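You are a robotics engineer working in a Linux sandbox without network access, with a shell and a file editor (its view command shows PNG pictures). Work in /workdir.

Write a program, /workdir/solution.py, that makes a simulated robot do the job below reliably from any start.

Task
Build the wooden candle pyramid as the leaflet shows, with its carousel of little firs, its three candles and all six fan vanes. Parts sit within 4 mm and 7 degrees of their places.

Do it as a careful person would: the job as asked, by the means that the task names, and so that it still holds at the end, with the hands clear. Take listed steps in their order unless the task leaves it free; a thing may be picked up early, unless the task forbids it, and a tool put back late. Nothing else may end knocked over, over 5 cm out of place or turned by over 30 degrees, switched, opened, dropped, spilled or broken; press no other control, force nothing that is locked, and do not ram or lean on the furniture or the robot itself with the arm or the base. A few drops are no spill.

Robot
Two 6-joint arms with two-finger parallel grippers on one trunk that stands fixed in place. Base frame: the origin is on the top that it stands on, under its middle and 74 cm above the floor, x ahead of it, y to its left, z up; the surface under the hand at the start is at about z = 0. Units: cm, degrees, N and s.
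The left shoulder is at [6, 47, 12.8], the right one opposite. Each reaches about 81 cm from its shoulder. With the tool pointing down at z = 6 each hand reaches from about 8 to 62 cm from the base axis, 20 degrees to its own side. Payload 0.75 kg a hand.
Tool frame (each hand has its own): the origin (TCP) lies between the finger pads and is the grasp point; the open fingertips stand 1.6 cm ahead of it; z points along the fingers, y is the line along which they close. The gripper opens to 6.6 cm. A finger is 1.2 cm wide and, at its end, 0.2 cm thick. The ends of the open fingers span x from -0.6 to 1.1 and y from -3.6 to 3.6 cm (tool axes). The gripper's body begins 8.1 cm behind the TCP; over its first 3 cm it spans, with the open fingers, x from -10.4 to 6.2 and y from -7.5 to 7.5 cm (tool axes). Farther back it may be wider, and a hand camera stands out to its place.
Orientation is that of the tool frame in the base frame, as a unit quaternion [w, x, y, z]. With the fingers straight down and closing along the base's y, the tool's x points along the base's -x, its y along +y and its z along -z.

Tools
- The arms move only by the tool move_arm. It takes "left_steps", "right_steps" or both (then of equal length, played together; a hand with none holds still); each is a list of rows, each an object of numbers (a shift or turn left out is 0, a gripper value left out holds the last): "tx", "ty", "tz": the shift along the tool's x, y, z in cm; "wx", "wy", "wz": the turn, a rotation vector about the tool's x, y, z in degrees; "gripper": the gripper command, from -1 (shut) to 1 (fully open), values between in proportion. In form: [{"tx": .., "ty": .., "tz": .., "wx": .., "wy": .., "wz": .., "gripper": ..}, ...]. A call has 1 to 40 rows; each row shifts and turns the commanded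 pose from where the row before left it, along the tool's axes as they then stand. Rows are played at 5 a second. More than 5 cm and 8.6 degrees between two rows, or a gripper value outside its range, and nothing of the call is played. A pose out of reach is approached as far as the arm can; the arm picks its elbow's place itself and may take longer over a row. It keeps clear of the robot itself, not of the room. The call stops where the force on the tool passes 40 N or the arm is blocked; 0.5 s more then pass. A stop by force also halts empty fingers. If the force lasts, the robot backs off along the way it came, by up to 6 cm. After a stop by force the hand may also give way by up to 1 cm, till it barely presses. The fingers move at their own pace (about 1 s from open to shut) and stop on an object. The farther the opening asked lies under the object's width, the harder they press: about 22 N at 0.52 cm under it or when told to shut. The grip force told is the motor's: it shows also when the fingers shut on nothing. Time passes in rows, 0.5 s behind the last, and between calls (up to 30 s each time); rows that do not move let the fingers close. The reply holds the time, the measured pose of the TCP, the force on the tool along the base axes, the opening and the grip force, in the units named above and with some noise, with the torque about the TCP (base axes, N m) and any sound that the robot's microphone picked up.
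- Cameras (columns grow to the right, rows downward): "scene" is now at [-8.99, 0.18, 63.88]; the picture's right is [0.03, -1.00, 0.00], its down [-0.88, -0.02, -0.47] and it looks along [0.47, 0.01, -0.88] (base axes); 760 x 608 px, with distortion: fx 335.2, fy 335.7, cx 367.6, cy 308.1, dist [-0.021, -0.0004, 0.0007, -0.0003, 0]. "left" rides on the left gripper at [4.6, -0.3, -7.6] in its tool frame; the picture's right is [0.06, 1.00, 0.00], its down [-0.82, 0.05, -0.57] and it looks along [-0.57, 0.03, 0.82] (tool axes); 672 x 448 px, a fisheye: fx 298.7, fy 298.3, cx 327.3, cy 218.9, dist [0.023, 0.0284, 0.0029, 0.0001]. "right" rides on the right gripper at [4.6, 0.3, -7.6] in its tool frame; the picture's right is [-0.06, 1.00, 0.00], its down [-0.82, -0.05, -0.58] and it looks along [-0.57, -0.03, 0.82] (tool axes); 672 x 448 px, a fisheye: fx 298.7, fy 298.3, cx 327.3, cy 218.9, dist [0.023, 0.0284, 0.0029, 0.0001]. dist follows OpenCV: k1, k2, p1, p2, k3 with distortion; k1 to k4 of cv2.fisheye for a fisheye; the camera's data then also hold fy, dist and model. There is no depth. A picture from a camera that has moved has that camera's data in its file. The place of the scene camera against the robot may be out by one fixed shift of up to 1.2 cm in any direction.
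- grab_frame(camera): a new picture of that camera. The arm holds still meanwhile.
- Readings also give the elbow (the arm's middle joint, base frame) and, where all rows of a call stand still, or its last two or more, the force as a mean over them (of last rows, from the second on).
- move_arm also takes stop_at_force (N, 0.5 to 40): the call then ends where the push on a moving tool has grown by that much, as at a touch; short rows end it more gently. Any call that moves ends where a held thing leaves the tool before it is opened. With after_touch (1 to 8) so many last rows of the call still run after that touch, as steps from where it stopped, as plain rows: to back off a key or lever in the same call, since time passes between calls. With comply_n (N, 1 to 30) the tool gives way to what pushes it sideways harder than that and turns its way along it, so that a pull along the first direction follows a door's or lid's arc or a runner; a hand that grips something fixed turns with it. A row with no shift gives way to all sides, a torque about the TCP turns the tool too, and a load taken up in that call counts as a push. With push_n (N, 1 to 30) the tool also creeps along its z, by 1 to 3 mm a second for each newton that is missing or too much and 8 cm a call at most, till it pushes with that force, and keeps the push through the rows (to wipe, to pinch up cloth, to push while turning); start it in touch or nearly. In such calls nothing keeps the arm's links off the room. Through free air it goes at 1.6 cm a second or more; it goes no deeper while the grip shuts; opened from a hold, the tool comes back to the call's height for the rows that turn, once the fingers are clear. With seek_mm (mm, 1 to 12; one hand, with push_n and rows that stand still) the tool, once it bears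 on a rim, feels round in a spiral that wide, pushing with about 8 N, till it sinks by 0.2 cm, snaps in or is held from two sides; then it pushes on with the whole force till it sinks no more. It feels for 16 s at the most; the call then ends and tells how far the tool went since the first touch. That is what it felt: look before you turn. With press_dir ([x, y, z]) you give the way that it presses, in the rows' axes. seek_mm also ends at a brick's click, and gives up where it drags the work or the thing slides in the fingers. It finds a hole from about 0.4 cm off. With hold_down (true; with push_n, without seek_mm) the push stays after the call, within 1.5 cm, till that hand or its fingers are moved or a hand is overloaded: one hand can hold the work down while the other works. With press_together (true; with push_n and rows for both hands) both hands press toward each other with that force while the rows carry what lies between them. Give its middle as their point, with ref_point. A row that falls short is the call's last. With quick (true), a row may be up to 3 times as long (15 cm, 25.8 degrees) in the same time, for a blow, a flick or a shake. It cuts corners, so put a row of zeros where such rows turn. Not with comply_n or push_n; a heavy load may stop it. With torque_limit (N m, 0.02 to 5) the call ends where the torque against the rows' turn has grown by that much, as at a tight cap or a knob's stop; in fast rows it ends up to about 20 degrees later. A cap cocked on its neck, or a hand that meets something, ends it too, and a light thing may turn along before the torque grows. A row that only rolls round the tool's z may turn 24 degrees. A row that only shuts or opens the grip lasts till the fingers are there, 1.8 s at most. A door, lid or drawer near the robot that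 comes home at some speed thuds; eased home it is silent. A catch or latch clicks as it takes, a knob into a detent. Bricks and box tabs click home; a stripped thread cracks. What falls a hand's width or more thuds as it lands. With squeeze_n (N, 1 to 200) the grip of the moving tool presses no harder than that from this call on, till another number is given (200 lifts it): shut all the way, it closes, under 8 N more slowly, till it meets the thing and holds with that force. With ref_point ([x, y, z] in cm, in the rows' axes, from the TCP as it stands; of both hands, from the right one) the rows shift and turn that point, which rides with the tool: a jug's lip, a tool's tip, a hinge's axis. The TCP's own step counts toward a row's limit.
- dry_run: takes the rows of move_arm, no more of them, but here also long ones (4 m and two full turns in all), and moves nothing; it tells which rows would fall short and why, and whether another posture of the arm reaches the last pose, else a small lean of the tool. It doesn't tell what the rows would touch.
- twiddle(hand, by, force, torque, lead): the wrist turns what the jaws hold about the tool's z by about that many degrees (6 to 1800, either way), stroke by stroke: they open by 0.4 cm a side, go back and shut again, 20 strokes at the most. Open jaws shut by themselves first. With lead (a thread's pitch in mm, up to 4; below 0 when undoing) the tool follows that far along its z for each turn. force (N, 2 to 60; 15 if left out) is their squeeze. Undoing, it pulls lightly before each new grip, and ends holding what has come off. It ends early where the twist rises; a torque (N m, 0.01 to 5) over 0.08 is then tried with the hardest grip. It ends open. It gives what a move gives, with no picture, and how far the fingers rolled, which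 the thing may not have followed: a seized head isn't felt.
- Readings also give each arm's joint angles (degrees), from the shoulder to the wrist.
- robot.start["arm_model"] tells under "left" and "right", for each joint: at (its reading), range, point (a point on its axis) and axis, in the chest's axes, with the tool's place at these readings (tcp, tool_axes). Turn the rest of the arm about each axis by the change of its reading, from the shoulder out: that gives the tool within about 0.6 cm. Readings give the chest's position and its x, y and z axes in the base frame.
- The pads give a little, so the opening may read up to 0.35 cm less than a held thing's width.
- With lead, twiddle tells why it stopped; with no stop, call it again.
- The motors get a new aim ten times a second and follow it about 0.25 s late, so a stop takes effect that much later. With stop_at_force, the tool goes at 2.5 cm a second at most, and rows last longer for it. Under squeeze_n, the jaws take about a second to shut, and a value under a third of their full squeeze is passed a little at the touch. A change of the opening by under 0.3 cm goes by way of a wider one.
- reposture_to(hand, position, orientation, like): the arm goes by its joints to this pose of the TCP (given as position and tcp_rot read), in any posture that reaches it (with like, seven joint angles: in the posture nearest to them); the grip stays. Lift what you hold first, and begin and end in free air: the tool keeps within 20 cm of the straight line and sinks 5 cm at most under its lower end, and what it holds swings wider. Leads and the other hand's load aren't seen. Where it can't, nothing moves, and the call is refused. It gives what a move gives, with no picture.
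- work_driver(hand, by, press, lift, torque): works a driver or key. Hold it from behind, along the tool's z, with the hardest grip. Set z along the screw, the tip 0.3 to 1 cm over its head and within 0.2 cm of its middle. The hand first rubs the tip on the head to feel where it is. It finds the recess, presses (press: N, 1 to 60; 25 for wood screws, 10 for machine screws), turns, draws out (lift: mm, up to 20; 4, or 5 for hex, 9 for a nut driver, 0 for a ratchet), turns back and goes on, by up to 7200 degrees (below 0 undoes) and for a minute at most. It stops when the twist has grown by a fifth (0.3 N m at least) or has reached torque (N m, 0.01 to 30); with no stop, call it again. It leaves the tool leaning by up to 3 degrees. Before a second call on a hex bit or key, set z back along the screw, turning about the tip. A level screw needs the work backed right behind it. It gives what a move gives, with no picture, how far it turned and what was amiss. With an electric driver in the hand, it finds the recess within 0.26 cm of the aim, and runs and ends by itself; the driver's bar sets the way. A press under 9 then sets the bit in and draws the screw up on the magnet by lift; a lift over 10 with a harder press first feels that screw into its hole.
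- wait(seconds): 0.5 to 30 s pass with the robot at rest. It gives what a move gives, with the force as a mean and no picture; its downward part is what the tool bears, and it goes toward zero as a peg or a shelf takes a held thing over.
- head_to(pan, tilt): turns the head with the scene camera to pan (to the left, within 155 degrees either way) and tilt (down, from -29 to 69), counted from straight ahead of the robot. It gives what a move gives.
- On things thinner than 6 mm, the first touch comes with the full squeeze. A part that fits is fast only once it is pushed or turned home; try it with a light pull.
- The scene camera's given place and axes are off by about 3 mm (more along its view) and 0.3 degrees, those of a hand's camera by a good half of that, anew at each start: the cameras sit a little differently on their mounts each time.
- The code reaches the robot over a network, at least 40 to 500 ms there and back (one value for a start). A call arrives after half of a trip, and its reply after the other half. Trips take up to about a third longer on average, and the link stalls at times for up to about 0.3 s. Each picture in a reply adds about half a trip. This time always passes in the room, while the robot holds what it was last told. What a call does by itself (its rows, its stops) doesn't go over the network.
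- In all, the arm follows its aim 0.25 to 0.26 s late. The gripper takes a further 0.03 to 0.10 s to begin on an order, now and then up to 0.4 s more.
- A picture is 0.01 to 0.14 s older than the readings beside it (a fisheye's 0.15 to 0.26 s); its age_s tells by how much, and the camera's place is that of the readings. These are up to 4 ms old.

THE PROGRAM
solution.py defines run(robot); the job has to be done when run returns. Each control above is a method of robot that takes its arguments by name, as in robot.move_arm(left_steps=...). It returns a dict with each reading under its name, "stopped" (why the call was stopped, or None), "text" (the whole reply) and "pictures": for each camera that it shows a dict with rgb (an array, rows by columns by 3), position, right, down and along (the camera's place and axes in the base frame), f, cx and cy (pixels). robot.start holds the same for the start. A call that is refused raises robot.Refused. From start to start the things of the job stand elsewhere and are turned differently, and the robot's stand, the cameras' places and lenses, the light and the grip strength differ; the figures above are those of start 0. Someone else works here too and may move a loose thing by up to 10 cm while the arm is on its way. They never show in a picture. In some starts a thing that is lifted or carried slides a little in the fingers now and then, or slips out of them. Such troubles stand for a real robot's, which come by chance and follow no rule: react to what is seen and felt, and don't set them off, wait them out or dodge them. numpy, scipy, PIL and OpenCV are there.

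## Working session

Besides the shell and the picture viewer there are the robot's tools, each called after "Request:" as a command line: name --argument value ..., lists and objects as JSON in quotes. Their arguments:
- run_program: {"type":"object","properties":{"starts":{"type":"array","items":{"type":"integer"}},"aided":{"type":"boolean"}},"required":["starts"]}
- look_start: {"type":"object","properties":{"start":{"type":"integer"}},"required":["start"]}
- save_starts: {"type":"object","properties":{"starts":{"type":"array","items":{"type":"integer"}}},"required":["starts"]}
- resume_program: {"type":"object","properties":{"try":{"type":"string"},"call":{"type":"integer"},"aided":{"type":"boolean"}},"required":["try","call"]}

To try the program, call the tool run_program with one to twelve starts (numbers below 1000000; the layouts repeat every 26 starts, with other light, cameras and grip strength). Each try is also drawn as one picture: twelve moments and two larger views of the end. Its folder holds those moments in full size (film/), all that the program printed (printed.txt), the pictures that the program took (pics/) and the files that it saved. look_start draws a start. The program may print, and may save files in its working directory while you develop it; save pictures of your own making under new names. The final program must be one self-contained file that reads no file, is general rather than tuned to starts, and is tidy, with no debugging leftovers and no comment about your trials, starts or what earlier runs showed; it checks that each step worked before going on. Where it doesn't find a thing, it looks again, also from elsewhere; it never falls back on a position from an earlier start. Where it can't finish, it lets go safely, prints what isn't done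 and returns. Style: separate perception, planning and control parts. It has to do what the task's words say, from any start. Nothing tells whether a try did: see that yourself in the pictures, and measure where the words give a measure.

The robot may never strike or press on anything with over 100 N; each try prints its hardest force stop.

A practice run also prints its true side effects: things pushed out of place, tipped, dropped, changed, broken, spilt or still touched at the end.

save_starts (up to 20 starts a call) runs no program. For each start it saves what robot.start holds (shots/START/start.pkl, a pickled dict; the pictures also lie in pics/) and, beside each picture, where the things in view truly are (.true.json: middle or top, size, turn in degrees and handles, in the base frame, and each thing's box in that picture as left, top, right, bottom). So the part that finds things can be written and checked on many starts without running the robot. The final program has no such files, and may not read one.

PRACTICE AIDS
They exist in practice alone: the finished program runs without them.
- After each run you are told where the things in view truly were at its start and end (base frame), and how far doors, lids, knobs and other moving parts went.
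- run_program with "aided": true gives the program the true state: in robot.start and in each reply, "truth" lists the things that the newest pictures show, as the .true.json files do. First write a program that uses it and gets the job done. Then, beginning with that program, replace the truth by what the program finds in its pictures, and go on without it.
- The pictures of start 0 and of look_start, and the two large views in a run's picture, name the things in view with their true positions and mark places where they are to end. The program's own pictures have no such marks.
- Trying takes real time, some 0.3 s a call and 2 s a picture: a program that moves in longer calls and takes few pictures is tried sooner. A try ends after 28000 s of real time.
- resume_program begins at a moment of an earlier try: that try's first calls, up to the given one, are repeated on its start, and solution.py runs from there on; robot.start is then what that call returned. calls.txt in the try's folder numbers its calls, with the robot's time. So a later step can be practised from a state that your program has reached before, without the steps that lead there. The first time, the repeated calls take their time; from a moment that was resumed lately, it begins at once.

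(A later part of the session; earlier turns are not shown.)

```bash
cd /workdir; ls; ls runs | tail -30; cat dev/build.sh; wc -l src/*; cat dev/x_cap.py; cat dev/tail.py
```

```text
dev
pics
runs
shots
solution.py
src
start0
017_start277
017_start279
017_start280
017_start281
mock_0
mock_1
mock_10
mock_11
mock_12
mock_13
mock_14
mock_15
mock_16
mock_17
mock_18
mock_19
mock_2
mock_20
mock_21
mock_22
mock_23
mock_24
mock_25
mock_3
mock_4
mock_5
mock_6
mock_7
mock_8
mock_9
#!/bin/bash
# usage: build.sh final | dev [checkpoint] [extra.py]
cd /workdir
python3 - "$@" <<'P'
import sys,glob
a=sys.argv[1:]+['']*3
s='\n\n\n'.join(open(f).read().strip('\n') for f in sorted(glob.glob('src/*.py')))+'\n'
if a[0]!='final':
    s+='\nRESUME = %r\n'%(a[1] and '/workdir/'+a[1])+(open(a[2]).read() if a[2] else '')+open('dev/tail.py').read()
compile(s,'s','exec'); open('solution.py','w').write(s); print(len(s.split('\n')),'lines')
P
    12 src/00_head.py
   125 src/10_geometry.py
    76 src/12_kinematics.py
    46 src/15_paint.py
   152 src/20_shape.py
   241 src/25_parts.py
   240 src/30_view.py
   330 src/35_search.py
   315 src/40_world.py
   535 src/50_plan.py
   158 src/60_arm.py
   254 src/70_steps.py
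   145 src/80_job.py
  2629 total
_adv = Builder.advance
def _advance(s, k):
    if _S['t'] > 1700: raise RuntimeError('time cap')
    _adv(s, k)
Builder.advance = _advance
PATIENCE = 5


# ---------------------------------------------------------------- development wrapper
import pickle as _pk, time as _tm, os as _os, traceback as _tb, io as _io
np.set_printoptions(precision=2, suppress=True, linewidth=200)
_LOG = open('log.txt', 'w'); _S = dict(n=0, t=0, k=0, truth=None, B=None, moves=[])
def note(*a): print('[%d %.0fs]' % (_S['n'], _S['t']), *a, file=_LOG, flush=True)
class Proxy:
    def __init__(s, r): s._r = r; s.start = r.start; s.Refused = r.Refused
    def __getattr__(s, name):
        f = getattr(s._r, name)
        def g(**kw):
            _S['n'] += 1
            o = f(**kw); _S['t'] = o.get('t', _S['t'])
            if o.get('truth'): _S['truth'] = o['truth']
            if name == 'move_arm':
                side = 'left' if 'left_steps' in kw else 'right'; rows = kw[side + '_steps']
                opt = {k: v for k, v in kw.items() if 'steps' not in k and k != 'press_dir'}
                _S['last'] = '%s n%d %s g%s F%s w%.2f gf%s %s' % (side[0], len(rows), opt or '', [round(r['gripper'], 2) for r in rows if 'gripper' in r], o[side + '_wrist_force'], o[side + '_gripper_width'], o[side + '_grasp_force'], o['stopped'] or '')
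                extra = [l for l in o['text'].split('\n') if not l.startswith(('left_', 'right_', 'chest', 'head', 't:'))]
                if extra: _S['last'] += ' | ' + ' '.join(extra)[:400]
            return o
        return g
def _wrap(cls, name, after=None, before=None):
    f = getattr(cls, name, None)
    if f is None: return
    def g(*a, **k):
        b = before(*a, **k) if before else None
        t0 = _tm.process_time(); r = f(*a, **k); _S['cpu'] = _tm.process_time() - t0
        if after: after(r, b, *a, **k)
        return r
    setattr(cls, name, g)
def _nm(t): return t.kind.name if isinstance(t, Thing) else t.side
def _desc(t): return '%s@%s tilt%.1f yaw%.0f' % (t.kind.name, t.pose[:3, 3], angle_between(t.pose[:3, 2], Z), heading(t.pose[:3, 0]))
_KINDS = {k.name: k for k in (*LEAFLET, *RACKS, BASE, MAT, SURROUNDINGS, TRUNK)}
class _P(_pk.Pickler):
    def persistent_id(s, o):
        if isinstance(o, Kind): return ('k', o.name)
        if isinstance(o, Socket): return [('s', k.name, k.sockets.index(o)) for k in _KINDS.values() if o in k.sockets][0]
        if isinstance(o, Proxy): return ('r',)
        if isinstance(o, type) and globals().get(o.__name__) is o and not o.__module__.startswith('scipy'): return ('c', o.__name__)
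        if isinstance(o, Shape):
            for k in _KINDS.values():
                if k.shape is o: return ('h', k.name)
            return ('w', round(2 * abs(o.corners[0][0, 1]), 2))
        if isinstance(o, np.ndarray) and o.ndim == 3 and o.shape[0] > 400:
            return ('i', cv2.imencode('.png', o)[1].tobytes()) if o.dtype == np.uint8 else ('n',)
class _U(_pk.Unpickler):
    def persistent_load(s, p):
        return {'k': lambda: _KINDS[p[1]], 's': lambda: _KINDS[p[1]].sockets[p[2]], 'r': lambda: _S.get('robot'), 'c': lambda: globals()[p[1]], 'h': lambda: _KINDS[p[1]].shape,
                'w': lambda: hand_shape(p[1]), 'n': lambda: None, 'i': lambda: cv2.imdecode(np.frombuffer(p[1], np.uint8), 1)}[p[0]]()
def _dump(name, o):
    _os.makedirs('dbg', exist_ok=True)
    with open('dbg/' + name + '.pkl', 'wb') as f: _P(f).dump(o)
def _truth(t):
    T = _S['truth']; T = (T['things'] if isinstance(T, dict) else T) or []
    c = [x for x in T if x['name'].split()[-1] == t.kind.name]
    if not c: return ''
    x = min(c, key=lambda x: np.linalg.norm(x['centre'] - t.middle))
    return 'TRUE %s tilt%s yaw%s z%s est%s' % (x['centre'], x['tilt'], x['yaw'], x['foot_top_z'], t.middle)
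def _send(r, b, s, aims, width=None, **k):
    _S['moves'].append(dict(n=_S['n'], side=s.side, aim=s.kin.solve(aims[-1]), read=s.kin.solve(s.read), aims=np.array([s.kin.solve(a) for a in aims])))
    note('   mv', _S['last'], 'at', s.pose[:3, 3])
def _mv(m): return m and '%s %s w%.2f cost %.2f %s q %s' % (_desc(m.part), m.arm.side, m.width, m.cost, 'to %s' % m.goal.where[:3, 3] + ('' if m.goal.socket else ' RELAY'), [m.arm.kin.solve(h).round() for h in m.hands])
def _hooks():
    _wrap(Arm, 'send', _send)
    _wrap(Setback, '__init__', lambda r, b, s, *a: note('SETBACK', *a, '|', _S.get('last')))
    _wrap(Arm, 'follow', lambda r, b, s, path, *a, **k: note('      miss', s.kin.forward(path[-1])[:3, 3] - s.pose[:3, 3], 'dq', path[-1] - s.joints))
    _wrap(Arm, 'settle', lambda r, b, s, *a, **k: note('  settled', r))
    _wrap(Arm, 'stir', lambda r, b, s, *a, **k: note('  stirred', s.pose[:3, 3] - b), lambda s, *a: s.pose[:3, 3])
    _wrap(Eyes, 'discover', lambda r, b, s, v: len(b) < len(s.world.things) and note('discover', [_desc(t) for t in s.world.things if t not in b], 'cpu%.1f' % _S['cpu']), lambda s, v: list(s.world.things))
    _wrap(Eyes, 'review', lambda r, b, *a, **k: note(' review', r and 'GONE', [_desc(t) for t in r], 'cpu%.1f' % _S['cpu']), lambda s, v, *a, **k: _dump('%04d_review' % _S['n'], (s, v)))
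    _wrap(World, 'forget', lambda r, b, s, *ts: [note('FORGET', _desc(t)) for t in ts])
    _wrap(Eyes, 'register', lambda r, b, s, a, v, first: note('register', a.side, r, 'support %.2f' % support([(v, t) for t in s.landmarks()]), 'cpu%.1f' % _S['cpu']))
    _wrap(Eyes, 'calibrate', lambda r, b, s, vs: (note('calibrate', [a.kin.bias for a in s.arms], 'trim', step_between(np.eye(4), vs[-1].trim.pose), _truth(s.world.of(BASE)[0]), 'cpu%.1f' % _S['cpu']), _dump('calib', (s, vs))))
    _wrap(Eyes, 'measure', lambda r, b, s, vs, ts, *a: note('  measure', ['%s %.2f' % (_desc(t), x) for t, x in zip(ts, r)], 'trims', [step_between(np.eye(4), v.trim.pose) for v in vs], _truth(ts[0]), 'cpu%.1f' % _S['cpu']), lambda s, vs, ts, *a: a or _dump('%04d_measure' % _S['n'], (s, vs, ts, a)))
    _wrap(Eyes, 'confirm', lambda r, b, s, v, t: note('  confirm', r, _desc(t), 'moved %.2f' % np.linalg.norm(t.middle - b), 'cpu%.1f' % _S['cpu']), lambda s, v, t: (_dump('%04d_confirm' % _S['n'], (s, v, t)), t.middle)[1])
    _wrap(Planner, 'next_move', lambda r, b, s, *a: note(' plan', _mv(r), 'cpu%.1f' % _S['cpu']))
    _wrap(Planner, 'delivery', lambda r, b, s, *a: note(' delivery', _mv(r), 'cpu%.1f' % _S['cpu']))
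    _wrap(Space, 'route', lambda r, b, s, *a: (r is None or _S['cpu'] > 2) and note('  ROUTE', s.arm.side, r and len(r), 'cpu%.1f' % _S['cpu']))
    _wrap(Space, 'route', lambda r, b, s, *a: r is None and _dump('%04d_route' % _S['n'], (s, a)))
    _wrap(Hands, 'watch', lambda r, b, s, m: note(' watch', len(r), s.other(m.arm).pose[:3, 3]))
    _wrap(Hands, 'check_hold', lambda r, b, s, p, *a: note('  hold w%.2f' % p.host.width, 'moved in hand', step_between(nearest_twin(b, p.link.pose, p.kind.symmetry), p.link.pose)), lambda s, p, *a: p.link.pose)
    _wrap(Hands, 'ahead', lambda r, b, s, m: note('  rel', len(r), step_between(r[0], m.part.pose)))
    _wrap(Hands, 'push', lambda r, b, s, m: note('  pushed', step_between(s.stations(m)[-1], m.part.pose), _S['last'][:40]))
    _wrap(Hands, 'fit_in', lambda r, b, s, m, w: note(' FITTED', m.part.kind.name, step_between(s.stations(m)[-1], m.part.pose), _truth(m.part)))
    _wrap(Builder, 'advance', None, lambda s, k: (note('=====', s.world.to_do()[0].name, len(s.world.built(s.world.to_do()[0])) + 1, k), _dump('ck%04d' % _S['n'], s)))
_run = run
def run(robot):
    _S['n'] = 0; _S.get('hooked') or _hooks(); _S['hooked'] = 1; robot = _S['robot'] = Proxy(robot)
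    try:
        if RESUME:
            _S['n'] = int(RESUME[-8:-4]); B = _U(open(RESUME, 'rb')).load(); B.build()
        else: _run(robot)
    except Exception:
        note(_tb.format_exc()); print(_tb.format_exc()[-600:])
    _pk.dump(_S['moves'], open('moves.pkl', 'wb')); print('calls', _S['n'], 't', _S['t'])
```

```bash
cd /workdir; cat src/00_head.py src/25_parts.py src/80_job.py
```

```text
"""Builds the wooden candle pyramid with two arms, in the order of its leaflet."""

from functools import lru_cache
from itertools import combinations, compress, islice, product

import cv2
import numpy as np
from scipy.linalg import block_diag
from scipy.ndimage import gaussian_filter1d, maximum_filter1d
from scipy.optimize import linear_sum_assignment
from scipy.spatial import ConvexHull, cKDTree
from scipy.spatial.transform import Rotation
# ======================================================================================
# Perception 2: the catalogue of the kit, its surroundings and the hand
# ======================================================================================

ROUND = 0               # the symmetry of a turned part
RACK_PITCH = 5.28
MAT_HALF = np.array([17.5, 36.5])
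UPRIGHT = np.eye(4)
LOOSE = (0.04, 1.5, 2)  # the play of a part in a rack or a slot


class Kind:
    """One sort of thing. Its origin is at the foot of its axis, and z is up when it is fitted.

    paint: its main material; symmetry: the turn about z after which it looks the same;
    rests: its poses on a table, the usual one first; grips: the places to hold it;
    sockets: the places where other things go into or onto it.
    """

    def __init__(self, name, shape, paint, symmetry, rests=(UPRIGHT,), grips=(), sockets=(),
                 grain=0.4):
        self.name, self.shape, self.paint, self.symmetry = name, shape.done(), paint, symmetry
        self.rests, self.grips, self.sockets = rests, grips, sockets
        self.cloud = shape.surface(grain)
        self.sample = self.cloud[::len(self.cloud) // 60 + 1]
        self.twins = np.array([turn(angle * Z) for angle in range(0, 360, symmetry or 10)])


class Grip:
    """A place where the pads can hold a part, with the part's width there.

    depth: how far ahead of the TCP it is held; pitch: the hand's best lean from the part's
    axis; spins: the turns about that axis that suit; roll: a turn of it about the part's x.
    """

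    def __init__(self, point, width, cost=0.0, depth=0.6, pitch=35, spins=(0,), roll=0):
        self.frame, self.width, self.cost = pose(point, rot(roll * X)), width, cost
        self.pad, self.pitch, self.spins = np.array([0.33, 0, depth]), pitch, spins


class Socket:
    """Where a kind of part sits when it is home, and how far it travels in contact before.

    play: the sigmas of its shift, lean and spin there; turns: whether it spins freely;
    droop: by how much it tips under its own weight.
    """

    def __init__(self, kind, place, travel, yaw=0, play=(0.02, 0.5, 2), turns=False, droop=0):
        self.kind, self.pose, self.travel = kind, pose(place, rot(yaw * Z)), travel
        shift, lean, spin = play
        self.spread, self.turns = (shift, shift, 0.05, lean, lean, spin), turns
        self.droop = pivot(travel / 2 * Z, droop * Y)


def lying(height, tilt=90):
    return pose(height * Z, rot(tilt * Y))


def spindle_kind():
    shape = Shape()
    shape.lathe([(0.25, 0), (0.39, 0.3), (0.39, 17.2), (0.25, 17.5)], BRASS)
    return Kind('spindle', shape, BRASS, ROUND, [lying(0.4)],
                [Grip(7.5 * Z, 0.8), Grip(10 * Z, 0.8, 0.4), Grip(13 * Z, 0.8, 1)]
                + [Grip(z * Z, 0.8, 2 + abs(z - 9) / 2, 1.3) for z in (7.5, 9, 11, 13)],
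                [Socket(DISC, 3 * Z, 14.5, play=(0.03, 1, 10), turns=True),
                 Socket(HUB, 15.6 * Z, 1.9, play=(0.03, 3, 10), turns=True)])


def pillar_kind():
    shape = Shape()
    peg = [(0.25, 0), (0.38, 0.35), (0.38, 1.3)]
    half = [(0.8, 1.3), (0.8, 2.46), (0.6, 2.88), (0.73, 3.29), (0.6, 3.85), (0.76, 5.3)]
    shape.lathe(peg, BEECH)
    shape.lathe(half + [(r, 12.1 - z) for r, z in half[::-1]], NAVY)
    shape.lathe([(r, 12.1 - z) for r, z in peg[::-1]], BEECH)
    return Kind('pillar', shape, NAVY, ROUND, [lying(0.8)],
                [Grip(z * Z, 1.6, cost + extra, depth) for z, cost in ((6.05, 0), (10.2, 1))
                 for depth, extra in ((0.6, 0), (1.05, 2))])


def candle_kind():
    shape = Shape()
    shape.lathe([(0.55, 0), (0.7, 0.3), (0.7, 5.79), (0.2, 6.5)], WHITE)
    return Kind('candle', shape, WHITE, ROUND, [lying(0.7), UPRIGHT],
                [Grip(4 * Z, 1.4), Grip(5 * Z, 1.4, 0.3)]
                + [Grip(z * Z, 1.4, 2, 1.1) for z in (1, 2.5, 4, 5)])


def fir_kind():
    shape = Shape()
    shape.lathe([(0.16, 0), (0.29, 0.25), (0.29, 0.78)], BEECH)
    shape.lathe([(1.235, 0.78), (1.235, 1.57), (0.815, 2.42), (1.03, 2.42), (0.49, 3.73),
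                 (0.735, 3.73), (0.09, 5.4)], GREEN)
    return Kind('fir', shape, GREEN, ROUND, [UPRIGHT, lying(0.12, 36), lying(1.56, 103.3)],
                [Grip(1.6 * Z, 2.45, depth=1.15), Grip(2.8 * Z, 2.0, 1.5, depth=1.0)])


def vane_kind():
    shape = Shape()
    shape.box((-0.68, 0.68), (-0.215, 0.215), (0, 2.48), BEECH)
    shape.box((0.6, 1.5), (-0.215, 0.215), (1.45, 2.48), BEECH)
    shape.box((1.46, 3.49), (-0.585, 0.585), (1.42, 2.53), BEECH)
    blade = [(x, side * y, z) for x, y in ((3.47, 0.6), (9.1, 2.11), (10.09, 1.62), (10.47, 0.1))
             for side in (-1, 1) for z in (-0.13, 0.13)]
    shape.block(apply(pose(1.98 * Z, rot(30.3 * X)), blade), BEECH)
    rests = [pose(height * Z, rot(pitch * Y) @ rot(roll * X)) for roll, pitch, height in VANE_RESTS]
    places = ((0.15, 2.2, 0.45, 0, 0), (2.35, 2, 1.17, 2, 0), (2.35, 2, 1.11, 3, 90),
              (2.35, 2, 1.11, 3, -90), (2.35, 2, 1.17, 3, 180), (0.15, 2, 0.45, 3, 180))
    grips = [Grip((x, 0, z), width, cost + spin / 150, 1.1, 0, [spin], roll)
             for (x, z, width, cost, roll), spin in product(places, (0, 180))]
    return Kind('vane', shape, BEECH, 360, rests, grips)


def hub_kind():
    shape = Shape()
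    shape.lathe([(2.9, 0.03), (2.9, 2.42)], BEECH)
    shape.lathe([(0.37, 2.42), (0.66, 3.2), (0.585, 4.06), (0.06, 4.82)], BRASS)
    for angle in range(0, 360, 60):
        shape.slot((1.05, 2.46), (-0.24, 0.24), 2.42, turn(angle * Z))
    return Kind('hub', shape, BEECH, 60, grips=[Grip(1.5 * Z, 5.8, spins=range(0, 60, 10))],
                sockets=[Socket(VANE, polar(1.755, a, 1.07), 1.35, a, (0.02, 1, 0.7), droop=2.6)
                         for a in range(0, 360, 60)])


def disc_kind():
    shape = Shape()
    shape.lathe([(4.78, 0.03), (4.78, 1.19)], WHITE)
    shape.lathe([(1.0, 1.19), (1.0, 2.8)], WHITE)
    shape.hole(2.8 * Z, 0.42)
    for angle in (0, 120, 240):
        shape.hole(polar(3.21, angle, 1.19), 0.315)
    return Kind('disc', shape, WHITE, 120, grips=[Grip(2.35 * Z, 2.0, 0, 1.0, 50, range(0, 120, 10))],
                sockets=[Socket(FIR, polar(3.21, a, 0.46), 0.73) for a in (0, 120, 240)])


def yoke_kind():
    shape = Shape()
    shape.lathe([(1.4, 0.03), (1.4, 2.8)], RED)
    shape.hole(2.8 * Z, 0.465)
    for angle in (0, 120, 240):
        shape.box((1.25, 5.56), (-0.69, 0.69), (0.1, 1.0), RED, turn(angle * Z))
        shape.lathe([(1.2, 0.03), (1.2, 1.11)], RED, polar(6.61, angle))
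        shape.hole(polar(6.61, angle, 1.11), 0.44)
    return Kind('yoke', shape, RED, 120, grips=[Grip(2.2 * Z, 2.8, 0, 0.9, 35, range(0, 120, 10))])


def base_kind():
    shape = Shape()
    shape.block([polar(10.8, a, z) for a in range(0, 360, 60) for z in (0.07, 2)], WALNUT)
    shape.lathe([(1.095, 2), (1.095, 3.4)], BRASS)
    shape.hole(3.4 * Z, 0.41)
    sockets = [Socket(SPINDLE, 0.4 * Z, 3.0, play=(0.02, 0.7, 0.1)),
               Socket(YOKE, 11.5 * Z, 6.4, 60, (0.08, 0.3, 1))]
    for angle in (0, 120, 240):
        shape.lathe([(1.18, 2), (1.18, 3.58)], BRASS, polar(8.31, angle))
        shape.hole(polar(8.31, angle, 3.58), 0.72)
        shape.hole(polar(6.61, angle + 60, 2), 0.39)
        sockets += [Socket(CANDLE, polar(8.31, angle, 2.03), 1.55),
                    Socket(PILLAR, polar(6.61, angle + 60, 0.72), 1.28)]
    return Kind('base', shape, WALNUT, 120, sockets=sockets, grain=0.6)


def rack_kind(name, paint, size, contents):
    """A bar with a row of holes; contents lists (kind, depth of its hole)."""
    length, width, height = size
    shape, sockets = Shape(), []
    shape.box((-length / 2, length / 2), (-width / 2, width / 2), (0.07, height), paint)
    for i, (kind, depth) in enumerate(contents):
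        mouth = np.array([(i - (len(contents) - 1) / 2) * RACK_PITCH, 0.93 * (kind is VANE), height])
        sockets.append(Socket(kind, mouth - depth * Z, depth, 90, LOOSE, droop=3.5 * (kind is VANE)))
        if kind is VANE:
            shape.slot((-0.24, 0.24), (-0.71, 0.71), 0, pose(mouth))
        elif kind is FIR:
            shape.hole(mouth, 0.31)
    return Kind(name, shape, paint, 360, sockets=sockets, grain=0.7)


def mat_kind():
    shape = Shape()
    shape.box(*zip(-MAT_HALF, MAT_HALF), (0, 0.07), FELT)
    return Kind('mat', shape, FELT, 180, grain=20)


def surroundings_kind():
    """What stands round the mat: the leaflet on its stand and the kits to either side."""
    shape = Shape()
    shape.block([(x, y, z) for y in (-22.2, 20.5) for x, z in ((17, 0), (30.6, 27.5), (31, 0))],
                CLUTTER, edges=False)
    for xs, ys, height in (((-17, 17), (-46, -40.5), 1.5), ((-15, 15), (-75, -50), 9.5),
                           ((16, 32), (-75, -53), 28), ((-17, 2), (55, 75), 9),
                           ((0, 16), (60, 75), 28), ((-18, 18), (-50, -37.5), 0.1)):
        shape.box(xs, ys, (0, height), CLUTTER, edges=False)
    return Kind('surroundings', shape, CLUTTER, 360, grain=1.0)


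def trunk_kind():
    """The fixed parts of the robot: the post of its head and the feet of its arms."""
    shape = Shape()
    shape.lathe([(5.2, 0), (5.2, 4.5), (4.3, 12)], BLACK, 0.4 * X)
    shape.block([polar(3, a, z) + x * X for a in range(0, 360, 45) for x, z in ((0, 12), (-11, 52))],
                BLACK, edges=False)
    for y in (-47, 47):
        shape.lathe([(10.3, 0), (10.3, 1.2), (6.8, 1.2), (6.8, 8), (5.5, 16)], BLACK,
                    np.array([6, y, 0]))
    return Kind('trunk', shape, BLACK, 360, grain=0.9)


@lru_cache(maxsize=None)
def hand_shape(width):
    """The gripper at this opening, in the tool's axes. Only its fingers have edges."""
    shape = Shape()
    for side in (-1, 1):
        tip = [(x, y, 1.616) for x in (-0.117, 0.874) for y in (0, 0.17)]
        root = [(x, y, -5) for x in (-2.523, 2.15) for y in (0.665, 3.155)]
        knuckle = [(x, y, z) for y in (0.685, 2.9) for x, z in (
            (2, -3.8), (2.9, -4.9), (2.9, -5.7), (2.1, -7.9), (-1.9, -7.9), (-2.55, -5.6),
            (-2.47, -4.9))]
        for corners, edges in ((tip + root, True), (knuckle, False)):
            shape.block((np.array(corners) + width / 2 * Y) * (1, side, 1), BLACK, edges)
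    shape.rows = [row for row in shape.rows if row[2] > -4.8]
    shape.box((-2.6, 2.6), (-7.5, 7.5), (-10.6, -8.1), BLACK, edges=False)
    shape.box((2.6, 6.2), (-1.8, 1.8), (-10, -8.1), BLACK, edges=False)
    shape.block([(x, y, z) for y in (-2.7, 2.7) for x, z in (
        (-2.6, -12), (-8.5, -9.6), (-10.4, -10.2), (-11, -12.8), (-7, -14.4), (-2.6, -14))],
        BLACK, edges=False)
    shape.block([polar(3.6, a, z) for a in range(0, 360, 45) for z in (-22.5, -10.6)],
                BLACK, edges=False)
    return shape.done()


VANE_RESTS = [(-31, 9.3, 0.2), (151, 5.2, 2.8), (-90, -9.6, 0.33), (90, -9.6, 0.33)]
PILLAR, CANDLE, FIR, VANE = pillar_kind(), candle_kind(), fir_kind(), vane_kind()
HUB, DISC, YOKE = hub_kind(), disc_kind(), yoke_kind()
SPINDLE = spindle_kind()
BASE, MAT, SURROUNDINGS, TRUNK = base_kind(), mat_kind(), surroundings_kind(), trunk_kind()
RACKS = (rack_kind('vane rack', WALNUT, (30, 4.2, 2.6), [(VANE, 1.35)] * 6),
         rack_kind('candle rack', BEECH, (30, 4, 2), [(FIR, 0.78)] * 3 + [(CANDLE, 1.4)] * 3),
         rack_kind('pillar rack', BEECH, (19.9, 4.4, 2.6), [(PILLAR, 1.3)] * 3 + [(SPINDLE, 2.0)]))

# The leaflet's steps after the base: which parts, and how many.
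LEAFLET = {SPINDLE: 1, DISC: 1, FIR: 3, PILLAR: 3, YOKE: 1, CANDLE: 3, HUB: 1, VANE: 6}
# ======================================================================================
# Control 3: the job
# ======================================================================================

HEAD_VIEWS = ((12, 58), (45, 55), (-30, 55))        # pan and tilt
SEARCH_SPOTS = {'left': ((45, 38), (48, 15), (25, 25), (20, 5)),
                'right': ((45, -25), (52, -3), (25, -20), (20, 0))}
PATIENCE = 10           # tries without progress after which the job is given up


class Builder:
    def __init__(self, robot):
        self.robot, readings = robot, dict(robot.start)
        self.arms = [Arm(robot, side, readings) for side in PARKS]
        self.world = World()
        self.eyes = Eyes(robot, self.arms, self.world)
        self.planner = Planner(self.arms, self.world)
        self.hands = Hands(self.arms, self.world, self.eyes, self.planner)

    def head_views(self):
        for pan, tilt in HEAD_VIEWS:
            self.robot.head_to(pan=pan, tilt=tilt)
            yield self.eyes.look()

    def views(self):
        """Views of the table: the head's with the hands clear, and then the hands' own."""
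        self.hands.park(*self.arms)
        yield from self.head_views()
        for arm in self.arms:
            for spot in SEARCH_SPOTS[arm.side]:
                if view := self.hands.peek(arm, np.array([[*spot, 0.5]]), (34, 40)):
                    yield view
            self.hands.park(arm)

    def prepare(self):
        """Take the arms out of the picture, survey the table and calibrate the arms on it."""
        for arm in self.arms:
            raised = shifted(arm.pose, max(PARKS[arm.side][2] - arm.pose[2, 3], 0) * Z)
            arm.travel([arm.kin.limited(arm.kin.solve(hand))
                        for hand in (raised, self.hands.parking(arm))])
        for survey in self.head_views():
            self.eyes.discover(survey)
            if self.world.of(BASE):
                break
        else:
            raise Setback('the base is not found')
        views = [survey]
        for arm in self.arms:
            views += self.calibrate(arm, views)
        self.world.forget(*self.world.loose(DISC, FIR, VANE))   # the head will now place them better

    def calibrate(self, arm, others):
        """Calibrate an arm on views of its own, together with other views; gives its own."""
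        views = []
        for joints in self.planner.calibration_poses(arm, 5):
            if self.hands.can_go(arm, arm.kin.forward(joints)):
                view = self.eyes.look(arm)
                if self.eyes.register(arm, view, first=not views):
                    views.append(view)
                    self.eyes.calibrate(others + views)
        self.hands.park(arm)
        while len(views) >= 3:
            worst = max(views, key=self.eyes.discord)
            if self.eyes.discord(worst) < 1:
                return views
            views.remove(worst)
            self.eyes.calibrate(others + views)
        raise Setback(f'the {arm.side} hand does not see the base well')

    def inspect(self):
        """See whether all is in its place, and look on from elsewhere while a part is not found."""
        for view in self.views():
            for thing in self.eyes.review(view):
                if thing in self.world.built(*LEAFLET):
                    self.hands.examine(thing)
            if not any(map(self.world.missing, LEAFLET)):
                break

    def choose(self, kind):
        """The next move for a kind of part; while there is none, the parts are looked for afresh."""
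        views = self.views()
        while not (move := self.planner.first_move(kind)):
            if not (view := next(views, None)):
                self.world.forget(*self.world.loose(kind))
                raise Setback(f'no {kind.name} is found that can be taken')
            self.eyes.review(view, doubtful=self.world.spare(kind))
        return move

    def advance(self, setbacks):
        """Take the next step of the leaflet, or what leads up to it."""
        kind, held = self.world.to_do()[0], self.world.on(*self.arms)
        if held:
            return self.hands.deliver(held[0], shelve=held[0].kind is not kind or setbacks % 3 == 0)
        move = self.choose(kind)
        self.hands.pick(move)
        self.hands.deliver(move.part)

    def proceed(self, setbacks):
        """Go on by a step, with a look at everything at the outset, after a setback and at the end."""
        if setbacks or not self.world.built(*LEAFLET):
            self.hands.disengage()
            self.inspect()
        if self.world.to_do():
            self.advance(setbacks)
        if not self.world.to_do():
            self.inspect()

    def build(self):
        """Go through the leaflet for as long as there is progress."""
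        tries = setbacks = most = 0
        while tries < PATIENCE:
            worked = persevere(lambda: self.proceed(setbacks), 1)
            if worked and not self.world.to_do():
                return
            if len(self.world.built(*LEAFLET)) > most:
                tries, setbacks, most = 0, 0, len(self.world.built(*LEAFLET))
            tries, setbacks = tries + 1, setbacks + (not worked)

    def stand_down(self):
        """Lay down whatever is held, and take the hands clear."""
        self.hands.disengage()
        for part in self.world.on(*self.arms):
            self.hands.deliver(part, shelve=True)
        self.hands.park(*self.arms)


def persevere(step, tries=4):
    """Repeat a step until it passes without a setback; tells whether it did."""
    for _ in range(tries):
        try:
            step()
            return True
        except Setback as setback:
            print('Setback:', setback)
    return False


def run(robot):
    builder = Builder(robot)
    if persevere(builder.prepare):
        builder.build()
    persevere(builder.stand_down)
    lacking = [f'{LEAFLET[kind] - len(builder.world.built(kind))} x {kind.name}'
               for kind in builder.world.to_do()]
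    print('Not fitted: ' + ', '.join(lacking) if lacking else 'The pyramid is built.')
```

```bash
cd /workdir; cat src/35_search.py
```

```text
# ======================================================================================
# Perception 4: the things on the table, and finding them in a picture
# ======================================================================================

ZONE = np.array([(-6, -37), (73, 55)])      # the part of the table that is searched
ON_TABLE = (0.5, 0.5, 0.03, 0.6, 0.6, 10)   # sigmas of a pose, along and about the room's axes
PROPPED = (0.5, 0.5, 0.4, 12, 12, 12)
FLAT = (0.3, 0.3, 0.01, 0.02, 0.02, 2)
PADS = pose((0.33, 0, 1))                   # where the fingers hold, in the tool's axes
IN_HAND = (0.25, 0.03, 0.25, 1, 6, 1)       # sigmas of a held part, along and about those axes


class Thing:
    """A thing and what is believed of its pose, relative to what bears or holds it."""

    halo = 0.05
    meant_for = None        # the socket that it was picked up for

    def __init__(self, kind, where, spread=ON_TABLE, host=None, socket=None):
        self.kind = kind
        self.put(where, spread, host, socket)

    def put(self, where, spread, host=None, socket=None, about=None):
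        """Believe it to be at this pose, to within sigmas in given axes, its socket's or the room's."""
        self.host, self.socket, self.spread = host, socket, spread
        if about is None:
            about = where @ pose(min(socket.travel, 2) / 2 * Z) if socket else pose(where[:3, 3])
        self.link = Link(inverse(host.pose) @ where if host else where,
                         covariance(spread, about, where))

    @property
    def shape(self):
        return self.kind.shape

    @property
    def chain(self):
        return (self.host.chain if self.host else []) + [self.link]

    @property
    def pose(self):
        return chain_pose(self.chain)

    @property
    def middle(self):
        return apply(self.pose, self.shape.middle)

    @property
    def cloud(self):
        return apply(self.pose, self.kind.cloud)

    @property
    def sample(self):
        return apply(self.pose, self.kind.sample)


def in_zone(points):
    return ((points[:, :2] > ZONE[0]) & (points[:, :2] < ZONE[1])).all(1)


def seated(host, socket):
    """A new part that sits home in a socket."""
    return Thing(socket.kind, host.pose @ socket.pose @ socket.droop, socket.spread, host, socket)


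def patches(view, shape, place):
    """The outlines of a shape's solids and holes in a view: (height, paint, polygon)."""
    facing = (view.pose[:3, 3] - apply(place, shape.middle)) @ place[:3, 2] > 0
    groups = list(zip(shape.corners, shape.paints)) + [(rim, HOLE) for rim in shape.holes if facing]
    points = apply(place, np.vstack([corners for corners, _ in groups]))
    pixels = np.clip(view.project(points), -2000, 3000).astype(np.float32)
    ahead = apply(inverse(view.pose), points)[:, 2] > 0.5
    ends = np.cumsum([len(corners) for corners, _ in groups])
    spans = [slice(end - len(corners), end) for (corners, _), end in zip(groups, ends)]
    return [(points[span, 2].max() + 0.05 * (paint == HOLE), paint, cv2.convexHull(pixels[span])[:, 0])
            for (_, paint), span in zip(groups, spans) if ahead[span].all()]


def painted(all_patches, size, origin=(0, 0)):
    """An image of the patches' paints, with 255 where there is none."""
    image = np.full((size[1], size[0]), 255, np.uint8)
    for _, paint, polygon in sorted(all_patches, key=lambda patch: patch[0]):
        cv2.fillConvexPoly(image, np.round((polygon - origin) * 16).astype(np.int32), paint, 8, 4)
    return image


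def grown(mask, pixels):
    disc = cv2.getStructuringElement(cv2.MORPH_ELLIPSE, (2 * pixels + 1,) * 2)
    return cv2.dilate(mask.astype(np.uint8), disc) > 0


def overlap(a, b, margin=-0.1):
    """The share of one thing that lies inside another, or within a margin round it."""
    return (b.shape.distances(apply(inverse(b.pose), a.cloud[::5])) < margin).mean()


def clash(a, b):
    """Whether two things would have to share their space."""
    return overlap(a, b) > 0.12 or (a.kind is b.kind and np.linalg.norm(a.middle - b.middle) < 1.5)


class Search:
    """Finds things in a view, by the colours that its known things do not account for."""

    def __init__(self, view, refuted=()):
        self.view, self.refuted = view, refuted
        self.matches, self.drawn, self.scores = {}, {}, {}

    def match(self, paint):
        """From 0 to 1 for each pixel: how much it looks like this material."""
        if paint not in self.matches:
            self.matches[paint] = self.likeness(paint).astype(np.float32)
        return self.matches[paint]

    def likeness(self, paint):
        colours = self.view.smooth / self.view.white
        if paint == HOLE:
            grey = self.view.smooth.mean(2)
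            patch = np.ones((25, 25) if self.view.fisheye else (7, 7))
            around = cv2.morphologyEx(grey, cv2.MORPH_CLOSE, patch)
            return np.clip(6 * (around - grey) / (around + 20) - 0.3, 0, 1)
        match = paint_match(colours, paint)
        if paint == BEECH:
            return match * np.interp(colours.mean(2), (0.42, 0.55), (0.48, 1))
        if paint == NAVY and (felt := self.match(FELT) > 0.5).any():
            blue = colour_features(colours)[..., 1]
            return np.maximum(np.interp(blue - np.median(blue[felt]), (0.05, 0.13), (0, 1)),
                              match - self.match(FELT))
        return match

    def sketch(self, without=None):
        """An image of the known things' paints, with 255 where there is none."""
        for thing, (shape, chain) in self.view.things.items():
            if thing not in self.drawn:
                self.drawn[thing] = patches(self.view, shape, chain_pose(chain))
        return painted([patch for thing in self.view.things for patch in self.drawn[thing]
                        if patch[1] != without], self.view.size)

    def plain_white(self):
        """The leaflet and the bare table, but for bright ridges such as a candle makes there."""
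        scenery, grey = self.sketch(), self.view.smooth.mean(2)
        patch = np.ones((50, 50) if self.view.fisheye else (12, 12))
        relief = grey / (cv2.morphologyEx(grey, cv2.MORPH_OPEN, patch) + 1)
        ridges = (relief > 1.09) & (relief < 1.5) & ~grown((scenery != 255) | (self.match(WHITE) < 0.1), 7)
        return grown(scenery >= CLUTTER, 3 + 3 * self.view.fisheye) & (self.match(WHITE) > 0.3) & ~ridges

    def evidence(self, kind):
        """For each of a kind's materials, an image from -1 (not it) to 1 (it, unaccounted for)."""
        known, least = self.sketch(without=FELT), 0.3
        accounted = (known == CLUTTER) | (known == BLACK) | (self.match(BLACK) - self.match(FELT) > 0.3)
        if kind is CANDLE:
            accounted |= self.plain_white()
            least = np.maximum(least, 0.8 * self.match(WHITE))
        for paint in {NAVY, GREEN} - {kind.paint}:
            accounted |= grown(self.match(paint) - self.match(FELT) > 0.4, 1)
        for paint in set(np.unique(known)) - {255, CLUTTER, BLACK}:
            accounted |= grown(known == paint, 2 + 2 * self.view.fisheye) & (self.match(paint) > least)
        return {paint: np.where(accounted, np.float32(-0.1), 2 * self.match(paint) - 1)
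                for paint in kind.shape.paints} | {HOLE: (2 * self.match(HOLE) - 1) * (known == 255)}

    def seeds(self, kind, maps):
        """The patches of the picture that may be such a thing: (middle, half size)."""
        mask = (maps[kind.paint] > 0).astype(np.uint8)
        if kind is DISC:
            mask = grown((maps[HOLE] > 0) & (cv2.blur(mask * 1.0, (25, 25)) > 0.75), 5)
        else:
            mask = cv2.morphologyEx(mask, cv2.MORPH_OPEN, np.ones((2, 2)))
        _, _, stats, middles = cv2.connectedComponentsWithStats(mask.astype(np.uint8))
        spots = self.view.on_level(middles, 1)
        areas = stats[:, 4] * (np.linalg.norm(spots - self.view.pose[:3, 3], axis=1)
                               / self.view.focal[0]) ** 2
        full = np.prod(np.sort(np.ptp(kind.cloud, axis=0))[1:])
        wanted = in_zone(spots) & (areas > 0.05 * full * (kind is not DISC)) & (areas < 12 * full)
        wanted[0] = False
        return [(middles[i], stats[i, 2:4] / 2) for i in np.argsort(-areas) if wanted[i]][:30]

    def slide(self, kind, where, maps, reach):
        """Shift a pose over the table, by up to reach px, to where the colours suit it best."""
        own = patches(self.view, kind.shape, where)
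        corners = np.vstack([polygon for _, _, polygon in own])
        rim = int(np.clip(0.05 * np.ptp(corners, axis=0).max(), 2, 8))
        origin = np.floor(corners.min(0)).astype(int) - rim - 1
        size = np.ceil(corners.max(0)).astype(int) + rim + 2 - origin
        if size.max() > 700:
            return -1.0, where
        sketch = painted(own, size, origin)
        body = sketch != 255
        ring = grown(body, rim + 1) & ~grown(body, 1)
        reach = np.broadcast_to(reach, 2).astype(int)
        crop = np.float32([[1, 0, reach[0] - origin[0]], [0, 1, reach[1] - origin[1]]])
        scores = 0
        for paint in set(np.unique(sketch)) - {255}:
            weights = (sketch == paint) / body.sum()
            if paint == HOLE:
                weights *= (0.5 if kind is DISC else 0.15) / weights.sum()
            if paint == kind.paint:
                weights = 0.7 * weights - 0.3 * ring / ring.sum()
            region = cv2.warpAffine(maps[paint], crop, (size + 2 * reach).tolist(),
                                    flags=cv2.INTER_NEAREST)
            scores = scores + cv2.matchTemplate(region, weights.astype(np.float32), cv2.TM_CCORR)
        _, score, _, best = cv2.minMaxLoc(scores)
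        middle = apply(where, kind.shape.middle)
        target = self.view.on_level(self.view.project(middle) + best - reach, middle[2])[0]
        return score, shifted(where, target - middle)

    def guesses(self, kind, maps, seed, rests):
        """The best few poses for a thing at a seed, as (score, pose, its sigmas)."""
        middle, half = seed
        best = []
        for rest, spread in rests:
            tried = []
            span = kind.symmetry if rest[2, 2] > 0.999 else 360
            for yaw in np.arange(0, max(span, 1), 10 if kind in LEAFLET else 6):
                where = turn(yaw * Z) @ rest
                centre = apply(where, kind.shape.middle)
                where = shifted(where, self.view.on_level(middle, centre[2])[0] - centre)
                tried.append(self.slide(kind, where, maps, np.minimum(half, 60) + 3))
            best += [(*self.slide(kind, where, maps, 4), spread)
                     for _, where in sorted(tried, key=lambda guess: -guess[0])[:2]]
        return [guess for guess in best if guess[0] > max(0.1, max(g[0] for g in best) - 0.2)]

    def propped(self, kind, where):
        """A pose that looks much like a flat one, but rests on the known things that it covers."""
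        points, lifts = apply(where, kind.sample), np.arange(0, 5, 0.2)
        rays = self.view.pose[:3, 3] - points
        rays /= rays[:, 2:]
        clear = self.view.unhidden(np.vstack(points + lifts[:, None, None] * rays))
        needs = lifts[clear.reshape(len(lifts), -1).argmax(0)] * self.shows(kind, points)
        if np.sum(needs > 0.3) < 2:
            return None
        offsets = points - points.mean(0)
        slopes = np.array(list(product(np.linspace(-0.6, 0.6, 25), repeat=2)))
        planes = slopes @ offsets[:, :2].T
        heights = (np.where(needs > 0, needs, -points[:, 2]) - planes).max(1)
        lowest = np.argmin(heights + 0.5 * (slopes ** 2).sum(1))
        lifted = points + (heights[lowest] + planes[lowest, :, None]) * rays
        tilt = Rotation.align_vectors(lifted - lifted.mean(0), offsets)[0].as_matrix()
        return pose(lifted.mean(0), tilt) @ shifted(where, -points.mean(0))

    def shows(self, kind, points):
        """At which points in the room the picture has one of a kind's materials."""
        return np.max([self.match_at(paint, points) for paint in set(kind.shape.paints)], 0) > 0.5

    def match_at(self, paint, points):
        columns, rows = np.clip(self.view.project(points).round(), 0, self.view.size - 1).astype(int).T
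        return self.match(paint)[rows, columns]

    def judge(self, thing, maps):
        """Fit a supposed thing to the edges, and score how well edges and colours suit it."""
        self.view.add(thing)
        fit([(self.view, thing)], [thing.link], (5, 3, 2))
        edges = Outline(self.view, thing).support()
        del self.view.things[thing]
        colours = self.slide(thing.kind, thing.pose, maps, 0)[0]
        self.scores[thing] = (min(edges + colours, 0.3 + 3 * colours, 0.2 + 3 * edges)
                              - 0.12 * self.oddity(thing))
        return self.scores[thing]

    def oddity(self, thing):
        """How many points speak against a supposed thing, whatever the picture shows."""
        count = sum(clash(thing, other) for other in self.refuted)
        if thing.kind in LEAFLET and not thing.socket:
            count += angle_between(thing.pose[2, :3], thing.kind.rests[0][2, :3]) > 20
            count += thing.spread is PROPPED
            count += 2 * any(overlap(thing, other) > 0.02 for other in self.neighbours(thing))
            count += 9 * (thing.cloud[:, 2].min() > 1.5
                          and not any(overlap(thing, other, 0.8) for other in self.neighbours(thing)))
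        return count

    def neighbours(self, thing):
        return [other for other in self.view.things
                if isinstance(other, Thing) and other not in (thing, thing.host)]

    def accept(self, thing, least):
        """Add a supposed thing to the view if it has room and the picture bears it out."""
        if (self.judge(thing, self.evidence(thing.kind)) > least
                and not any(clash(thing, other) for other in self.neighbours(thing))):
            self.view.add(thing)
        return thing in self.view.things

    def find(self, kind, count=1):
        """Up to count new things of a kind that lie about on the table."""
        rests = [(rest, ON_TABLE if kind in LEAFLET else FLAT) for rest in kind.rests]
        if kind is FIR:
            rests += [(lying(0.75, 63), PROPPED)]
        if kind is CANDLE:
            rests += [(pose(2 * Z), ON_TABLE)]      # on its rack or on the base
        maps = self.evidence(kind)
        hopefuls = [Thing(kind, where, spread) for seed in self.seeds(kind, maps) * (count > 0)
                    for _, where, spread in self.guesses(kind, maps, seed, rests)]
        hopefuls += [Thing(kind, self.slide(kind, where, maps, 4)[1], PROPPED) for flat in hopefuls
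                     if kind in LEAFLET and (where := self.propped(kind, flat.pose)) is not None]
        found, least = [], 0.35 if kind in RACKS else 0.7
        for thing in sorted(hopefuls, key=lambda thing: -self.judge(thing, maps)):
            if len(found) < count and self.scores[thing] > least and self.accept(thing, least):
                found.append(thing)
        return found + (self.find(kind, count - len(found)) if 0 < len(found) < count else [])

    def find_racked(self, kind):
        """A rack with the parts that stand in it, the rack turned the way that suits best."""
        groups = [[]]
        for rack in self.find(kind):
            del self.view.things[rack]
            for yaw in (0, 180):
                group = [Thing(kind, rack.pose @ turn(yaw * Z), FLAT)]
                self.accept(group[0], -9)
                group += [part for part in (seated(group[0], socket) for socket in kind.sockets)
                          if self.accept(part, 0.7 if part.kind in (FIR, VANE) else -0.5)]
                groups.append(group)
                for thing in group:
                    self.view.things.pop(thing, None)
        best = max(groups, key=lambda group: sum(max(self.scores[t] - 0.4, 0) for t in group))
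        for thing in best:
            self.view.add(thing)
        return best

    def find_mat(self):
        """The mat and what stands round it."""
        grid = np.stack(np.meshgrid(*map(np.arange, *ZONE), [0], indexing='ij'), -1)[:, :, 0]
        pixels = self.view.project(grid.reshape(-1, 3)).reshape(*grid.shape[:2], 2)
        colours = self.view.colours(pixels) / self.view.white
        cover = cv2.blur(paint_match(colours, FELT) - paint_match(colours, WHITE), (73, 35),
                         borderType=cv2.BORDER_CONSTANT)
        if cover.max() < 0.2:
            return []
        mat = Thing(MAT, pose(grid.reshape(-1, 3)[cover.argmax()]), (1, 1, *FLAT[2:]))
        self.view.add(mat)
        fit([(self.view, mat)], [mat.link], (8, 5, 3))
        surroundings = Thing(SURROUNDINGS, mat.pose, FLAT, mat)
        self.view.add(surroundings)
        return [mat, surroundings]
```

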